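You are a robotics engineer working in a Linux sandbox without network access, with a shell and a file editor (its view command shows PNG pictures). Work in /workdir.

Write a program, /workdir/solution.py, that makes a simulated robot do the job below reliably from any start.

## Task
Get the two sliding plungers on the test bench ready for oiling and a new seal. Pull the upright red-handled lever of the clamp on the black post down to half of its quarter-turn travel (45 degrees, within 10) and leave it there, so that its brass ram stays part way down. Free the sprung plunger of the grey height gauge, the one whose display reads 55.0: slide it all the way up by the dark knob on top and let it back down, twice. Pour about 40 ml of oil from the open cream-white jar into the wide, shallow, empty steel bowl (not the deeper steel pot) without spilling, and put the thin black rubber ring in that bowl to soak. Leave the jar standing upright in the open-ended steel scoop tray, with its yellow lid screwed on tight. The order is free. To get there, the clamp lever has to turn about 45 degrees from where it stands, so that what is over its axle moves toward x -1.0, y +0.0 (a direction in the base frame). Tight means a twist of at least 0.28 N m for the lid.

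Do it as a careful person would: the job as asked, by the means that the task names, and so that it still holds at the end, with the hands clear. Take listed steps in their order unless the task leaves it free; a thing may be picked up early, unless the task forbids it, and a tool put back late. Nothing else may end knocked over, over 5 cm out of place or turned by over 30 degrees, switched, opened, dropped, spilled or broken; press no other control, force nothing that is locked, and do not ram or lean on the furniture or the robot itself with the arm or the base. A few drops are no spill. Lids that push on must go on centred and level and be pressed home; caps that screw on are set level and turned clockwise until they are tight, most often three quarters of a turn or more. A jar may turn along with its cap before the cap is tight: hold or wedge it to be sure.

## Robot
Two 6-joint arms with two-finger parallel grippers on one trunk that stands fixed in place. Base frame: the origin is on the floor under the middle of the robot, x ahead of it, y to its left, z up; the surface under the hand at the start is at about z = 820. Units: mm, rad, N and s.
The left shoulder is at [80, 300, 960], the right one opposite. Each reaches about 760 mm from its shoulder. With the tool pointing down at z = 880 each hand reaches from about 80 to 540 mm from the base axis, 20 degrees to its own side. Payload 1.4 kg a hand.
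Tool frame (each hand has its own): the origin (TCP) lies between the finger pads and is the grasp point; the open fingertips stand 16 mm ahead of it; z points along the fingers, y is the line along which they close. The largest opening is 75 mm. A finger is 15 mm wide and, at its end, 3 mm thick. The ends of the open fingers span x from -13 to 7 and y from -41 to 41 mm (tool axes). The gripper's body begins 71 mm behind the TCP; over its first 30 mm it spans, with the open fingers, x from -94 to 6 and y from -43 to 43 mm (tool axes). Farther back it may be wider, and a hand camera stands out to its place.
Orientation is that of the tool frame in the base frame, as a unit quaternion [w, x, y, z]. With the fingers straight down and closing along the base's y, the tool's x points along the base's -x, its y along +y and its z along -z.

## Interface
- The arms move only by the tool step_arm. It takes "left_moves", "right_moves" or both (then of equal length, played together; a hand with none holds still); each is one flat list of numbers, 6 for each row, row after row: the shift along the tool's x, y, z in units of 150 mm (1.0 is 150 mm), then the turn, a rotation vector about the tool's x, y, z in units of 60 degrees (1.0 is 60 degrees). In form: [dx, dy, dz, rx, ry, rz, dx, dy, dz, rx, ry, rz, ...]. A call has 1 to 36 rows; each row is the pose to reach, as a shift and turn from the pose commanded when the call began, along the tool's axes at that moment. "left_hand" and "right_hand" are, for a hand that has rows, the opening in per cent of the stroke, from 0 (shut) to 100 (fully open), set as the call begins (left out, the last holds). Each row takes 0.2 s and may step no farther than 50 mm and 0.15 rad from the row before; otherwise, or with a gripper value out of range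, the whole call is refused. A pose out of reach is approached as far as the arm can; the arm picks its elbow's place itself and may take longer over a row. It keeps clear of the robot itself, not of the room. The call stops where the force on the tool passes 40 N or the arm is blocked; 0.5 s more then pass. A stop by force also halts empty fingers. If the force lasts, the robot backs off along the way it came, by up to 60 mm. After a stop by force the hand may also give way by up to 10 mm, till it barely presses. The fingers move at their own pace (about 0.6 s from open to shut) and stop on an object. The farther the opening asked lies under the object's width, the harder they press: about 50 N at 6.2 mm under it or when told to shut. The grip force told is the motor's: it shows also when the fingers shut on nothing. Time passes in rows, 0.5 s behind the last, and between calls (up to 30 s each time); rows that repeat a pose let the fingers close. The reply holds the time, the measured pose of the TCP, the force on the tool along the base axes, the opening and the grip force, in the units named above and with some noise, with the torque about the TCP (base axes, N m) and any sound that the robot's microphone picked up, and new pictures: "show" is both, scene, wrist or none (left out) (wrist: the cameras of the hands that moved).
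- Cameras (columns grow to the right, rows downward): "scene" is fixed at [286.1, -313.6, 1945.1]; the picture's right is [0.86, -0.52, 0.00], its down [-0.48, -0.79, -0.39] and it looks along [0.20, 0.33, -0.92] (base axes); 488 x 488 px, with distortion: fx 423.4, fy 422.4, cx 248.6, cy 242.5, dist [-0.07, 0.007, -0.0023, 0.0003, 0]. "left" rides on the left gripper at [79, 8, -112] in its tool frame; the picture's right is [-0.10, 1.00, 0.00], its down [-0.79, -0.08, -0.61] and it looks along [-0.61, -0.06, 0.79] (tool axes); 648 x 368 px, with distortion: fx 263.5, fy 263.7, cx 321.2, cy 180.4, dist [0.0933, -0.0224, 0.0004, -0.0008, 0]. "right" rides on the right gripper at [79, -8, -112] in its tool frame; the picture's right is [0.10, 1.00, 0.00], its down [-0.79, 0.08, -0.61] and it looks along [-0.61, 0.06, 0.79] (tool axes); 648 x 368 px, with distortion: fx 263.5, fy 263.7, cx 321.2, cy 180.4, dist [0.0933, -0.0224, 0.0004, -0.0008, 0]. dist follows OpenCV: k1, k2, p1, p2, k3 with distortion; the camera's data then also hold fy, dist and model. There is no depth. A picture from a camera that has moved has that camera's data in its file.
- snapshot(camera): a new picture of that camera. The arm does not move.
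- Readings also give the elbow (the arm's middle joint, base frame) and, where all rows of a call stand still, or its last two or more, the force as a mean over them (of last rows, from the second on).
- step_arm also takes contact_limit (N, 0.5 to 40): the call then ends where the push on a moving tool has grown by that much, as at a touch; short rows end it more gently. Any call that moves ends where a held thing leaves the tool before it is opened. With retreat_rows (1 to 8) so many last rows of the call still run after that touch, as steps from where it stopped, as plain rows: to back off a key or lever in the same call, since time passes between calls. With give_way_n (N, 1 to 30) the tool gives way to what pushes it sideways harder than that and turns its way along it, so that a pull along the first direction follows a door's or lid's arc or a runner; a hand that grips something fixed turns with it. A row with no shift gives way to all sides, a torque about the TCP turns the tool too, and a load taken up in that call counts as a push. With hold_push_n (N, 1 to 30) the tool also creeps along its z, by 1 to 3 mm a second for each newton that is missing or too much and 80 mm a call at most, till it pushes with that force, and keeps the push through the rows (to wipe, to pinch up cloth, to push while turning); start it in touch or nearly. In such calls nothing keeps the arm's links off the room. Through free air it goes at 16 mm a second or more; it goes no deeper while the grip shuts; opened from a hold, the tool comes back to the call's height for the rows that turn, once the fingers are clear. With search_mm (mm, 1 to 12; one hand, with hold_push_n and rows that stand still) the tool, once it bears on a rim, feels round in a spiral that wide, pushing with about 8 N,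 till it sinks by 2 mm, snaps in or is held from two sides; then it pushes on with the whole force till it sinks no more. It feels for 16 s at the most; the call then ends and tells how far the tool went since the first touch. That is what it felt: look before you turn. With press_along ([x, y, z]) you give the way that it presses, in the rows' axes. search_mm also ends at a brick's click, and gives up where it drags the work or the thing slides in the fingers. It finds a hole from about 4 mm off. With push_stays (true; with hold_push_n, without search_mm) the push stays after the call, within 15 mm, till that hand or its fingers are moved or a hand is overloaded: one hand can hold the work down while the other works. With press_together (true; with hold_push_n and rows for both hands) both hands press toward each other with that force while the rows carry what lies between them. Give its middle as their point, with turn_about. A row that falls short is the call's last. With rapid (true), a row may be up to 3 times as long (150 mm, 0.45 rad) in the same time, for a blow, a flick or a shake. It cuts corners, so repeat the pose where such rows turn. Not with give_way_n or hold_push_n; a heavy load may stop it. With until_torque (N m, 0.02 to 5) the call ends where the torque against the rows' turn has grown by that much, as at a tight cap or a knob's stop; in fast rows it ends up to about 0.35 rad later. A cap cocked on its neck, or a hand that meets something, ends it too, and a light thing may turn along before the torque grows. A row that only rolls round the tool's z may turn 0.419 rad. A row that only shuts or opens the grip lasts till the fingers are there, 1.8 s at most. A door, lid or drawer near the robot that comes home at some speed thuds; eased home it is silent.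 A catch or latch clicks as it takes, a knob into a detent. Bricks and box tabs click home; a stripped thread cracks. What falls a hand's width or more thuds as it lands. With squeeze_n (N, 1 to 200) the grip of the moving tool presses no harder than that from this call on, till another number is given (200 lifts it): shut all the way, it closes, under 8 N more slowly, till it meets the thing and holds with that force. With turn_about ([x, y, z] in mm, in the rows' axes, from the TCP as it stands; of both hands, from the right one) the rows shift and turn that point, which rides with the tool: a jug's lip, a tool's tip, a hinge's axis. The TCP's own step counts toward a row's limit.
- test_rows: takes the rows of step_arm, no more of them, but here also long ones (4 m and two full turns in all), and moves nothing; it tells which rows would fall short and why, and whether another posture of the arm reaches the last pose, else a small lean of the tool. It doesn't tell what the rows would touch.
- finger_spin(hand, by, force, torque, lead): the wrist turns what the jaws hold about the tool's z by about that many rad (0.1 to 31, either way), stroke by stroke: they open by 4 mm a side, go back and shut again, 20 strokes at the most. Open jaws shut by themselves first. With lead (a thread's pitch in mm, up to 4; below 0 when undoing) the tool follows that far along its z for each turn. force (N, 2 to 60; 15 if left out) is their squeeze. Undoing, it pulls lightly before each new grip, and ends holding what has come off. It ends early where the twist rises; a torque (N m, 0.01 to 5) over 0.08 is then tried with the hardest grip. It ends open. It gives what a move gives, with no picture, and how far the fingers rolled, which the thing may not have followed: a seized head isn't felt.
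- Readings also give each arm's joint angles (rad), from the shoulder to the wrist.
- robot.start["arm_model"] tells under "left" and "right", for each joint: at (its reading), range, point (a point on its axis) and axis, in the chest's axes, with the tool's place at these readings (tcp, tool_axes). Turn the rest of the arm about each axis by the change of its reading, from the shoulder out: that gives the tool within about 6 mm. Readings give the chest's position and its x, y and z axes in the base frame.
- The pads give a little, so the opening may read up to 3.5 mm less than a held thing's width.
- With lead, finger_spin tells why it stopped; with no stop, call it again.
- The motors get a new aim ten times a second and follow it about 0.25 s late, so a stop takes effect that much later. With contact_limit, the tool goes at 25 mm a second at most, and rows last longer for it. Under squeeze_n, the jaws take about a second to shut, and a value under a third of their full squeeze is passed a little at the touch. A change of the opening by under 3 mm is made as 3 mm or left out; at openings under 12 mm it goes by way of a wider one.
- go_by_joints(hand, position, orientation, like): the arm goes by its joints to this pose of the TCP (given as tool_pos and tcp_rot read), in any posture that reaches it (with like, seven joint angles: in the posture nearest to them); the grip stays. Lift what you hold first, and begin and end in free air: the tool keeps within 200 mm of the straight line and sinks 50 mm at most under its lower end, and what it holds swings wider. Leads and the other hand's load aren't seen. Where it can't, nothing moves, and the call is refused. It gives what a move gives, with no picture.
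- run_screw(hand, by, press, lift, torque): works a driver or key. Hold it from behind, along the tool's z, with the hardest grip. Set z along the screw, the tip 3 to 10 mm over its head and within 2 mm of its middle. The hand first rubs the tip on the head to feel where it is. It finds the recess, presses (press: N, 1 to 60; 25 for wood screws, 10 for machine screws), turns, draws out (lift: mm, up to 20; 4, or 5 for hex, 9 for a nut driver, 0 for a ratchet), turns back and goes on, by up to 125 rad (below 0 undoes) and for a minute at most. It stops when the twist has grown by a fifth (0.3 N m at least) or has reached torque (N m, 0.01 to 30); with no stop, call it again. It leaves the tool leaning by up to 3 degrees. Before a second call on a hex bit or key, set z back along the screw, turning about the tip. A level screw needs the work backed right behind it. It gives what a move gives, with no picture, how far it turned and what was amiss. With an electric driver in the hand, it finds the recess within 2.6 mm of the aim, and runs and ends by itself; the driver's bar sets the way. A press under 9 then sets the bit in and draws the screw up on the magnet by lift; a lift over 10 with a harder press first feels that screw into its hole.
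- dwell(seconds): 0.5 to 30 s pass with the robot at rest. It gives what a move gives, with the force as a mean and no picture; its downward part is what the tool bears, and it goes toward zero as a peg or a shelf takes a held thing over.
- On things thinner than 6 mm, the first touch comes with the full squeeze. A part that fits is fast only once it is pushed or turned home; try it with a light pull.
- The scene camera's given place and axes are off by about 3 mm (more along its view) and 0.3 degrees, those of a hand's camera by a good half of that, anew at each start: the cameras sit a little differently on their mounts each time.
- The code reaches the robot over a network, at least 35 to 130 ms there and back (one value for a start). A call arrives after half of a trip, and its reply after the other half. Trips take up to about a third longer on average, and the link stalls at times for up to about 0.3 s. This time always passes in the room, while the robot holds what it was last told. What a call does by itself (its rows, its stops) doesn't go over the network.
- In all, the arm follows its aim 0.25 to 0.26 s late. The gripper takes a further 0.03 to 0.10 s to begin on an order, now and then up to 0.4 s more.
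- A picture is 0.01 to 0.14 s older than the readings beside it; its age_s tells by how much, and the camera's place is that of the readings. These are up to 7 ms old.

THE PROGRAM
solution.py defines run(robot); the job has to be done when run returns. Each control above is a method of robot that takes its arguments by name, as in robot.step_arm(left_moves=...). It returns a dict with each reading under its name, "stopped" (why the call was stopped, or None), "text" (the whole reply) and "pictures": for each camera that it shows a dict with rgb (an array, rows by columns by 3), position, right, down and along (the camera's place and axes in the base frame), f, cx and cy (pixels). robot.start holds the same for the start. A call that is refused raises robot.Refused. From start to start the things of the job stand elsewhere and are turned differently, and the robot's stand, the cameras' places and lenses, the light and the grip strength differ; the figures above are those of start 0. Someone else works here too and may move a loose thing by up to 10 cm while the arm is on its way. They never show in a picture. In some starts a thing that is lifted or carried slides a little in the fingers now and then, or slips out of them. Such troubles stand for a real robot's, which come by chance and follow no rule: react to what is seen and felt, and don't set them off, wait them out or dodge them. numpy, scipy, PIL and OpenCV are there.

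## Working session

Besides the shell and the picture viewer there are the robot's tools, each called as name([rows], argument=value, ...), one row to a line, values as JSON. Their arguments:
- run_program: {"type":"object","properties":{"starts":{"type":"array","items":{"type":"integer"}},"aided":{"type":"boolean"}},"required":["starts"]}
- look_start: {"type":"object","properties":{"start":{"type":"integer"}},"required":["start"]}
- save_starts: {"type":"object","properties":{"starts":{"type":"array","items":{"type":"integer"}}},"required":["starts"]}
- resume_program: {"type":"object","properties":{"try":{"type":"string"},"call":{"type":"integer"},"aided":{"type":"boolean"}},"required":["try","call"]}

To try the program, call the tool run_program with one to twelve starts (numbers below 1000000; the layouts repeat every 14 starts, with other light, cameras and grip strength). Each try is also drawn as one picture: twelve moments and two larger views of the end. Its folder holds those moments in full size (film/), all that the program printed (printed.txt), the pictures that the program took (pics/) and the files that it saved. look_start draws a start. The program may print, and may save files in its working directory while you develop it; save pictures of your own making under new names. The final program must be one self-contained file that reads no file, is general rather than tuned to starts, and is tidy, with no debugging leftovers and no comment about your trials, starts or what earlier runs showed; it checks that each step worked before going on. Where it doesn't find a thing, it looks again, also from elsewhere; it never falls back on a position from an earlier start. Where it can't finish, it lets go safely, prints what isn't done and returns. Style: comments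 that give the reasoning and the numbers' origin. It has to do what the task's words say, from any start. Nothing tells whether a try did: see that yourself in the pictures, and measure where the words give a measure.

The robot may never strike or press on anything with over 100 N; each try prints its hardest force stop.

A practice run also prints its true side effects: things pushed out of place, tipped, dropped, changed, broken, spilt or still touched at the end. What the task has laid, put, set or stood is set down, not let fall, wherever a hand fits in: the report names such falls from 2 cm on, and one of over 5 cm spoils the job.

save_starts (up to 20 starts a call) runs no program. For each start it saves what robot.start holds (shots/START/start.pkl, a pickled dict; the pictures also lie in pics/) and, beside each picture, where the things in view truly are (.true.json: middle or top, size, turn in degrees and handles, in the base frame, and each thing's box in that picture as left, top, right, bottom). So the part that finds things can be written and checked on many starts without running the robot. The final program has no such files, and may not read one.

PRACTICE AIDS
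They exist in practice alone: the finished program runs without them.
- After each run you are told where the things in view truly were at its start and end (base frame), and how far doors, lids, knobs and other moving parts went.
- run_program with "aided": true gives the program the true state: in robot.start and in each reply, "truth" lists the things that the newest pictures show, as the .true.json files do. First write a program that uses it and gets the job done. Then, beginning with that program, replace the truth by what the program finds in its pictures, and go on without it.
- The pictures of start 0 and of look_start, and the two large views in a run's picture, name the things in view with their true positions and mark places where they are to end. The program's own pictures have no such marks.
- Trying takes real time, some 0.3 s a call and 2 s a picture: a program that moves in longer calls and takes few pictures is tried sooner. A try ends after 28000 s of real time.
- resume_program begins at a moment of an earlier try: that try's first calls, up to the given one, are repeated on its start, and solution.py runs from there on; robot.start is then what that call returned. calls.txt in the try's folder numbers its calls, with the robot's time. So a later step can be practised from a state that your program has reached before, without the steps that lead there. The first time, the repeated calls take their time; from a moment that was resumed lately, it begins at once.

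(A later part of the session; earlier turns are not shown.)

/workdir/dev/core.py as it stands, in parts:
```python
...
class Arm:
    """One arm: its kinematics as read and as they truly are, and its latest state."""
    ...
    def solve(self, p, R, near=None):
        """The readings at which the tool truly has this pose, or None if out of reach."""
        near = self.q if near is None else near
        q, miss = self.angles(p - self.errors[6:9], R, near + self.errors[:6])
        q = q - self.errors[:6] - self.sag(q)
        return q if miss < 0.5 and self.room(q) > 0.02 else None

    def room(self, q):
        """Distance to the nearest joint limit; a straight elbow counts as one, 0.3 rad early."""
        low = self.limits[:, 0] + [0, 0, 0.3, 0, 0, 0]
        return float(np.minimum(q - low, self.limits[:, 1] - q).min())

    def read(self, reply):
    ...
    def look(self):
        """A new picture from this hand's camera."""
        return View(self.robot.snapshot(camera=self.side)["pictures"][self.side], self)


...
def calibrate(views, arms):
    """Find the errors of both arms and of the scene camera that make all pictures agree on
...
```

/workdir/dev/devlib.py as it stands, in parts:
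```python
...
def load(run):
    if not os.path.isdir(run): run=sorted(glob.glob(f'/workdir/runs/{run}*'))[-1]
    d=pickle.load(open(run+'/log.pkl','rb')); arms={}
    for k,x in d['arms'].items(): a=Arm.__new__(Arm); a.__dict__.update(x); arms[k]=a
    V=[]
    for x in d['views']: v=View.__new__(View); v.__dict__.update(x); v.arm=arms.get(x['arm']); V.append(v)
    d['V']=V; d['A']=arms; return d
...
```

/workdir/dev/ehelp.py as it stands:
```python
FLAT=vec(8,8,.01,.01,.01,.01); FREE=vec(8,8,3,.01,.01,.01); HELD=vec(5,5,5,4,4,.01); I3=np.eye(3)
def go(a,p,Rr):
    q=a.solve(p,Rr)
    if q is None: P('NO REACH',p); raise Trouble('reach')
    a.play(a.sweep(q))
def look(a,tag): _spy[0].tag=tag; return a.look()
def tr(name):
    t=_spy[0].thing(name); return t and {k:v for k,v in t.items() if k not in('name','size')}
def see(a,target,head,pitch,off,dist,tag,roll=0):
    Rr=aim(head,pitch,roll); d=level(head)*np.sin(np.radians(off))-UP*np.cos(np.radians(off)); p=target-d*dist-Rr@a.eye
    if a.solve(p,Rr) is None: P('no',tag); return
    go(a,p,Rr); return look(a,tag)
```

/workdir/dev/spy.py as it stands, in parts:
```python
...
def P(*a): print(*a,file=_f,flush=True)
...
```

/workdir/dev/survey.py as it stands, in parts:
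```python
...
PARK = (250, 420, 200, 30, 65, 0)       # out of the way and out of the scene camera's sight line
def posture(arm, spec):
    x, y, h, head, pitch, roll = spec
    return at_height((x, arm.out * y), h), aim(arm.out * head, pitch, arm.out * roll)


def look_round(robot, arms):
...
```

```bash
cd /workdir/dev; cat ../runs/021_start7/out.txt | grep -v '  jar' | sed 's/\.0,/,/g; s/\.0\]/]/g' | cut -c1-170 | tail -n +7 | paste -sd'\n' | awk '/^      R/{printf " |%s\n", substr($0,7); next} {if (NR>1 && !prevR) printf "\n"; printf "%s",$0; prevR=0}' | grep -v '^$' | cut -c1-230
```

```text
lid on bench [ 1.88  0.61 20.02] [-0.01 -0.   -1.  ] 0.868852436542511 61
lid in hand [ 1.39 -0.15 20.14] [-0.02  0.   -1.  ] 1.0 60
HOOK (0, 2.5) [ 1.68  0.75 84.94] [-3.9  3.2 -1.2] (([309, 28, 912], -94, 6), ([308, 28, 864], -150, 1), 56.0)
HOOK (0, -2.5) [ 3.33 -3.45 88.58] [-6.3  7.4  0.6] (([309, 25, 916], -94, 7), ([311, 25, 864], -157, 0), 63.0)
HOOK (0, 3.5) [ 2.96  0.89 84.56] [-4.5  3.4 -1. ] (([315, 24, 912], -94, 7), ([314, 22, 864], -152, 0), 58.0)
HOOK (-2.5, 0) [ 0.   -0.68 84.99] [-2.9  4.9 -2.3] (([315, 22, 912], -94, 7), ([315, 22, 864], -153, 0), 59.0)
HOOK (2, 2) [ 3.88  0.87 84.02] [-6.6  5.9 -2.5] (([319, 21, 911], -94, 6), ([319, 20, 864], -145, 0), 51.0)
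HOOK (-2, -2) [-0.3  -2.51 84.5 ] [-3.1  3.4 -1.2] (([318, 19, 911], -94, 6), ([319, 20, 864], -145, 0), 51.0)
HOOK (2, -2) [ 3.42 -2.51 83.68] [-1.6  2.3  0.1] (([321, 16, 911], -94, 6), ([321, 16, 864], -146, 0), 52.0)
HOOK (-2, 2) [-0.22  1.21 89.29] [-5.7  5.8 -0.9] (([323, 18, 917], -94, 7), ([323, 13, 864], -141, 0), 47.0)
TAP (0, 0) [ 3.31 -0.99 79.68] [0.9 0.8 5.6] (([327, 11, 907], -94, 0), ([327, 11, 864], -140, 0), 46.0)
0 11 None [-0.23  0.69  1.1 ] [-3.8  4.8  6.1] [-0.07  0.08 -0.05] [] (([327, 11, 907], -94, 0), ([327, 11, 864], -140, 0), 46.0)
100 11 None [-0.35 -1.73 -0.02] [-1.2   1.56  9.35] [-0.11 -0.07  0.09] [] (([327, 11, 906], 166, 0), ([327, 11, 864], -141, 0), 307.0)
100 0 None [-0.37 -1.96  1.19] [ 2.8 -2.6  2.4] [0.   0.01 0.05] [] (([327, 11, 906], 166, 0), ([327, 11, 864], -141, 0), 307.0)
left p=[329.4   7.9 940.1] z=[ 0.  0. -1.] F=[-4.4  4.1 -3. ] T=[-0.05 -0.01 -0.06] open=56.2 gf=59.9 (([327, 8, 927], 166, 0), ([327, 8, 885], -141, 0), 307.0)
left p=[ 298.7  166.7 1057. ] z=[ 0.19 -0.28 -0.94] F=[ 0.4 -1.2 -1. ] T=[ 0.09 -0.03 -0.04] open=56.2 gf=60.5 (([298, 158, 1046], -84, 20), ([306, 146, 1007], -28, 20), 
side [ 0.32 -6.53 -1.33] [ 0.   -0.03  0.01] 0.7376713156700134 88 [ 0.84  1.23 -1.54]
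side [ 0.05 -0.61 -0.56] [-0.   -0.03  0.01] 0.6106259226799011 85 [-0.41  0.67 -1.11]
right p=[310.9 138.1 988.6] z=[ 0.53  0.84 -0.15] F=[-2.7 -3.8  1.1] T=[-0.06  0.01 -0.01] open=75.0 gf=0.1 [-0.96  0.27 -2.01]
right p=[311.4 137.8 988.8] z=[ 0.53  0.84 -0.15] F=[-1.52 -1.69  0.74] T=[-0.02 -0.04 -0.08] open=67.2 gf=60.2
left p=[ 297.5  167.1 1056.6] z=[ 0.19 -0.28 -0.94] F=[ 1.8  -0.79 -0.58] T=[ 0.12  0.08 -0.01] open=56.2 gf=60.1
-70 0 None [ 0.26 -0.75 -2.3 ] [-2.58  1.57 -4.19] [-0.09  0.06  0.06] [] (([299, 159, 1044], -109, 20), ([306, 146, 1005], -29, 20), 280.0) |R [-1.48 -2.55  0.25] tL 0.09 tR -0.03 -70.5
-45 0 None [ 0.19 -0.93 -2.33] [-3.67  2.33 -4.72] [-0.1   0.09  0.09] [] (([298, 159, 1044], -133, 20), ([306, 147, 1005], -29, 20), 256.0) |R [-1.86 -2.86  0.36] tL 0.13 tR -0.08 -45.4
-20 0 None [ 0.48 -1.81 -2.69] [-3.    1.74 -4.73] [-0.11  0.08  0.09] [] (([299, 159, 1043], -156, 20), ([306, 147, 1004], -29, 20), 233.0) |R [-1.51 -2.48  0.18] tL 0.13 tR -0.01 -20.6
5 0 None [ 0.35 -1.55 -0.6 ] [ 1.55 -0.12 -3.35] [0.06 0.05 0.11] [] (([299, 159, 1044], -180, 20), ([306, 147, 1006], -29, 20), 209.0) |R [-1.76 -2.08  0.12] tL 0.11 tR -0.02 4.3
17 0 None [ 0.24 -1.71 -0.56] [ 3.61 -0.88  0.65] [0.08 0.1  0.13] [] (([299, 159, 1044], 168, 20), ([306, 147, 1006], -29, 20), 197.0) |R [-1.84 -2.11  0.01] tL 0.13 tR -0.09 16.2
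29 0 None [-0.07 -1.56 -0.38] [ 4.73 -0.7   1.57] [-0.05  0.17  0.1 ] [] (([299, 159, 1045], 156, 21), ([306, 147, 1007], -29, 20), 185.0) |R [-1.2  -2.41 -0.21] tL 0.15 tR -0.08 28.2
41 0 None [-0.35 -1.49 -0.24] [ 2.   -0.06 -0.68] [0.03 0.07 0.08] [] (([298, 160, 1045], 144, 20), ([306, 148, 1007], -29, 20), 173.0) |R [-1.7  -2.21  0.4 ] tL 0.09 tR -0.03 40.4
53 0 None [-0.31 -1.63 -0.05] [ 3.31 -0.7   0.7 ] [0.01 0.12 0.18] [] (([299, 160, 1045], 131, 21), ([306, 148, 1007], -29, 20), 160.0) |R [-1.82 -2.29 -0.3 ] tL 0.20 tR -0.13 52.0
65 0 None [-0.19 -1.85 -0.08] [ 5.04 -1.22  2.49] [0.   0.31 0.32] [] (([299, 159, 1045], 120, 21), ([307, 147, 1007], -29, 21), 149.0) |R [-1.57 -2.14  0.  ] tL 0.39 tR -0.32 62.9
67 0 None [ 0.28 -1.83  0.25] [ 4.68 -2.02  1.73] [-0.02  0.31  0.32] [] (([299, 159, 1045], 118, 21), ([307, 147, 1008], -29, 21), 147.0) |R [-1.65 -1.81  0.17] tL 0.39 tR -0.36 64.7
69 0 None [ 0.38 -2.04  0.26] [ 4.6  -0.9   1.76] [-0.07  0.34  0.41] [] (([299, 159, 1045], 116, 21), ([307, 147, 1008], -29, 21), 145.0) |R [-1.88 -2.28 -0.12] tL 0.49 tR -0.37 66.4
71 0 None [ 0.35 -1.99  0.22] [ 4.32 -0.72  2.44] [-0.04  0.37  0.4 ] [] (([299, 159, 1045], 114, 21), ([307, 147, 1008], -29, 21), 143.0) |R [-1.91 -1.96  0.12] tL 0.49 tR -0.35 68.1
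73 0 None [ 0.57 -2.02  0.26] [ 3.8  -0.95  1.45] [-0.04  0.39  0.46] [] (([300, 159, 1045], 112, 21), ([307, 147, 1008], -29, 21), 141.0) |R [-2.03 -1.97  0.21] tL 0.55 tR -0.41 69.9
75 0 None [ 0.6  -1.97  0.11] [ 4.25 -0.98  1.79] [-0.12  0.38  0.43] [] (([300, 159, 1045], 111, 21), ([308, 147, 1008], -29, 21), 140.0) |R [-2.01 -1.87  0.  ] tL 0.53 tR -0.44 71.7
77 0 None [ 0.76 -2.08  0.55] [ 4.88 -0.4   1.65] [-0.16  0.42  0.45] [] (([300, 159, 1046], 109, 21), ([308, 147, 1008], -29, 21), 138.0) |R [-2.28 -1.92 -0.14] tL 0.57 tR -0.49 73.6
79 0 None [ 0.84 -2.03  0.63] [ 5.24 -1.8   2.12] [-0.03  0.43  0.44] [] (([300, 159, 1046], 106, 21), ([308, 147, 1009], -29, 21), 135.0) |R [-1.98 -1.73 -0.06] tL 0.54 tR -0.48 75.9
81 0 None [ 0.97 -1.93  0.76] [ 4.73 -1.58  1.33] [-0.07  0.35  0.49] [] (([300, 159, 1046], 104, 21), ([308, 147, 1009], -29, 21), 133.0) |R [-1.64 -1.84 -0.4 ] tL 0.57 tR -0.49 77.7
83 0 None [ 1.25 -2.07  0.71] [ 4.58 -1.67  1.88] [-0.05  0.57  0.6 ] [] (([301, 159, 1046], 103, 22), ([309, 146, 1009], -30, 22), 133.0) |R [-1.95 -1.48 -0.45] tL 0.73 tR -0.68 78.9
85 0 None [ 2.49 -2.48  1.35] [ 3.96 -2.73  0.97] [-0.11  0.65  0.85] [] (([302, 158, 1046], 102, 22), ([310, 146, 1009], -30, 22), 132.0) |R [-2.69 -1.15 -0.42] tL 1.00 tR -0.86 79.6
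87 0 None [ 3.37 -3.41  1.76] [ 4.65 -3.9   2.3 ] [-0.07  0.61  1.01] [] (([303, 157, 1047], 101, 22), ([311, 145, 1010], -31, 22), 132.0) |R [-2.64 -0.82 -0.44] tL 1.13 tR -1.00 80.7
89 0 None [ 3.99 -3.99  2.07] [ 5.23 -2.82  2.38] [-0.16  0.72  1.1 ] [] (([303, 157, 1047], 100, 23), ([312, 144, 1010], -32, 23), 132.0) |R [-3.07 -0.91 -0.71] tL 1.27 tR -1.10 81.9
91 0 None [ 4.45 -4.91  2.48] [ 4.4  -3.4   1.28] [-0.19  0.66  1.24] [] (([304, 156, 1048], 98, 23), ([312, 143, 1011], -34, 23), 132.0) |R [-2.9  -0.56 -0.6 ] tL 1.39 tR -1.20 83.7
93 0 None [ 5.43 -5.25  2.65] [ 4.22 -3.74  0.78] [-0.19  0.62  1.33] [] (([305, 156, 1048], 96, 23), ([313, 142, 1011], -35, 23), 131.0) |R [-2.74 -0.49 -0.61] tL 1.46 tR -1.25 85.1
95 0 None [ 6.4  -4.15  2.86] [ 5.27 -3.52  1.41] [-0.28  0.38  1.01] [] (([306, 157, 1048], 93, 23), ([315, 144, 1011], -39, 23), 132.0) |R [-3.12 -0.69 -0.46] tL 1.11 tR -1.00 88.5
97 0 None [ 6.49 -1.9   2.88] [ 4.79 -0.96  0.97] [-0.24  0.16  0.56] [] (([306, 159, 1048], 88, 22), ([315, 147, 1011], -44, 22), 132.0) |R [-2.52 -1.37 -0.47] tL 0.62 tR -0.69 92.9
99 0 None [ 5.73 -0.14  2.7 ] [ 4.63 -1.24  1.43] [-0.14  0.34  0.66] [] (([306, 161, 1048], 87, 22), ([314, 149, 1011], -46, 22), 133.0) |R [-2.87 -1.2  -1.15] tL 0.74 tR -0.80 94.7
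101 0 None [ 5.84 -0.04  2.6 ] [ 3.66 -3.98  2.07] [-0.01  0.32  1.01] [] (([306, 161, 1048], 86, 22), ([314, 149, 1011], -46, 22), 132.0) |R [-2.45 -0.45 -1.  ] tL 1.04 tR -0.93 94.8
95 0 None [4.14 0.61 1.48] [-1.96  4.15 -4.45] [-0.24 -0.08  0.09] [] (([304, 162, 1047], 88, 21), ([312, 150, 1009], -45, 21), 133.0)
(([303, 159, 1046], 87, 21), ([310, 147, 1009], -46, 21), 133.0)
```

```bash
cd /workdir/dev
cat > e13.py <<'EOF'
@spied
def run(robot):
    L,R=Arm(robot,'left'),Arm(robot,'right')
    views=look_round(robot,[L,R])
    P(calibrate(views,[L,R]))
    for a,specs in ((L,[(400,290,280,-25,22,0),(400,100,280,-10,22,0)]),(R,[(400,360,300,-20,22,0),(400,130,300,10,22,0)])):
        for s in specs:
            go(a,*posture(a,s)); look(a,'fixture')
        go(a,*posture(a,PARK))
EOF
cat core.py edges.py models.py survey.py spy.py ehelp.py e13.py > ../solution.py; python3 - <<'EOF'
from devlib import *
exec(open('survey.py').read())
d=load('006'); L,R=d['A']['left'],d['A']['right']
for a,specs in ((L,[(400,290,280,-25,22,0),(400,100,280,-10,22,0)]),(R,[(400,360,300,-20,22,0),(400,130,300,10,22,0)])):
    for s in specs:
        q=a.solve(*posture(a,s)); print(q, q is not None and a.room(q))
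EOF
```

```text
[-0.2  -0.43  2.09  0.4   0.99 -0.27] 0.9549320331509332
[ 0.72 -0.25  1.98  0.29  2.08  0.22] 1.0287688619674484
[-0.5  -0.37  1.95  0.53  0.79 -0.37] 0.7556621268568762
[ 0.77 -0.2   1.81  0.55  2.42  0.51] 0.6835965628971223
```

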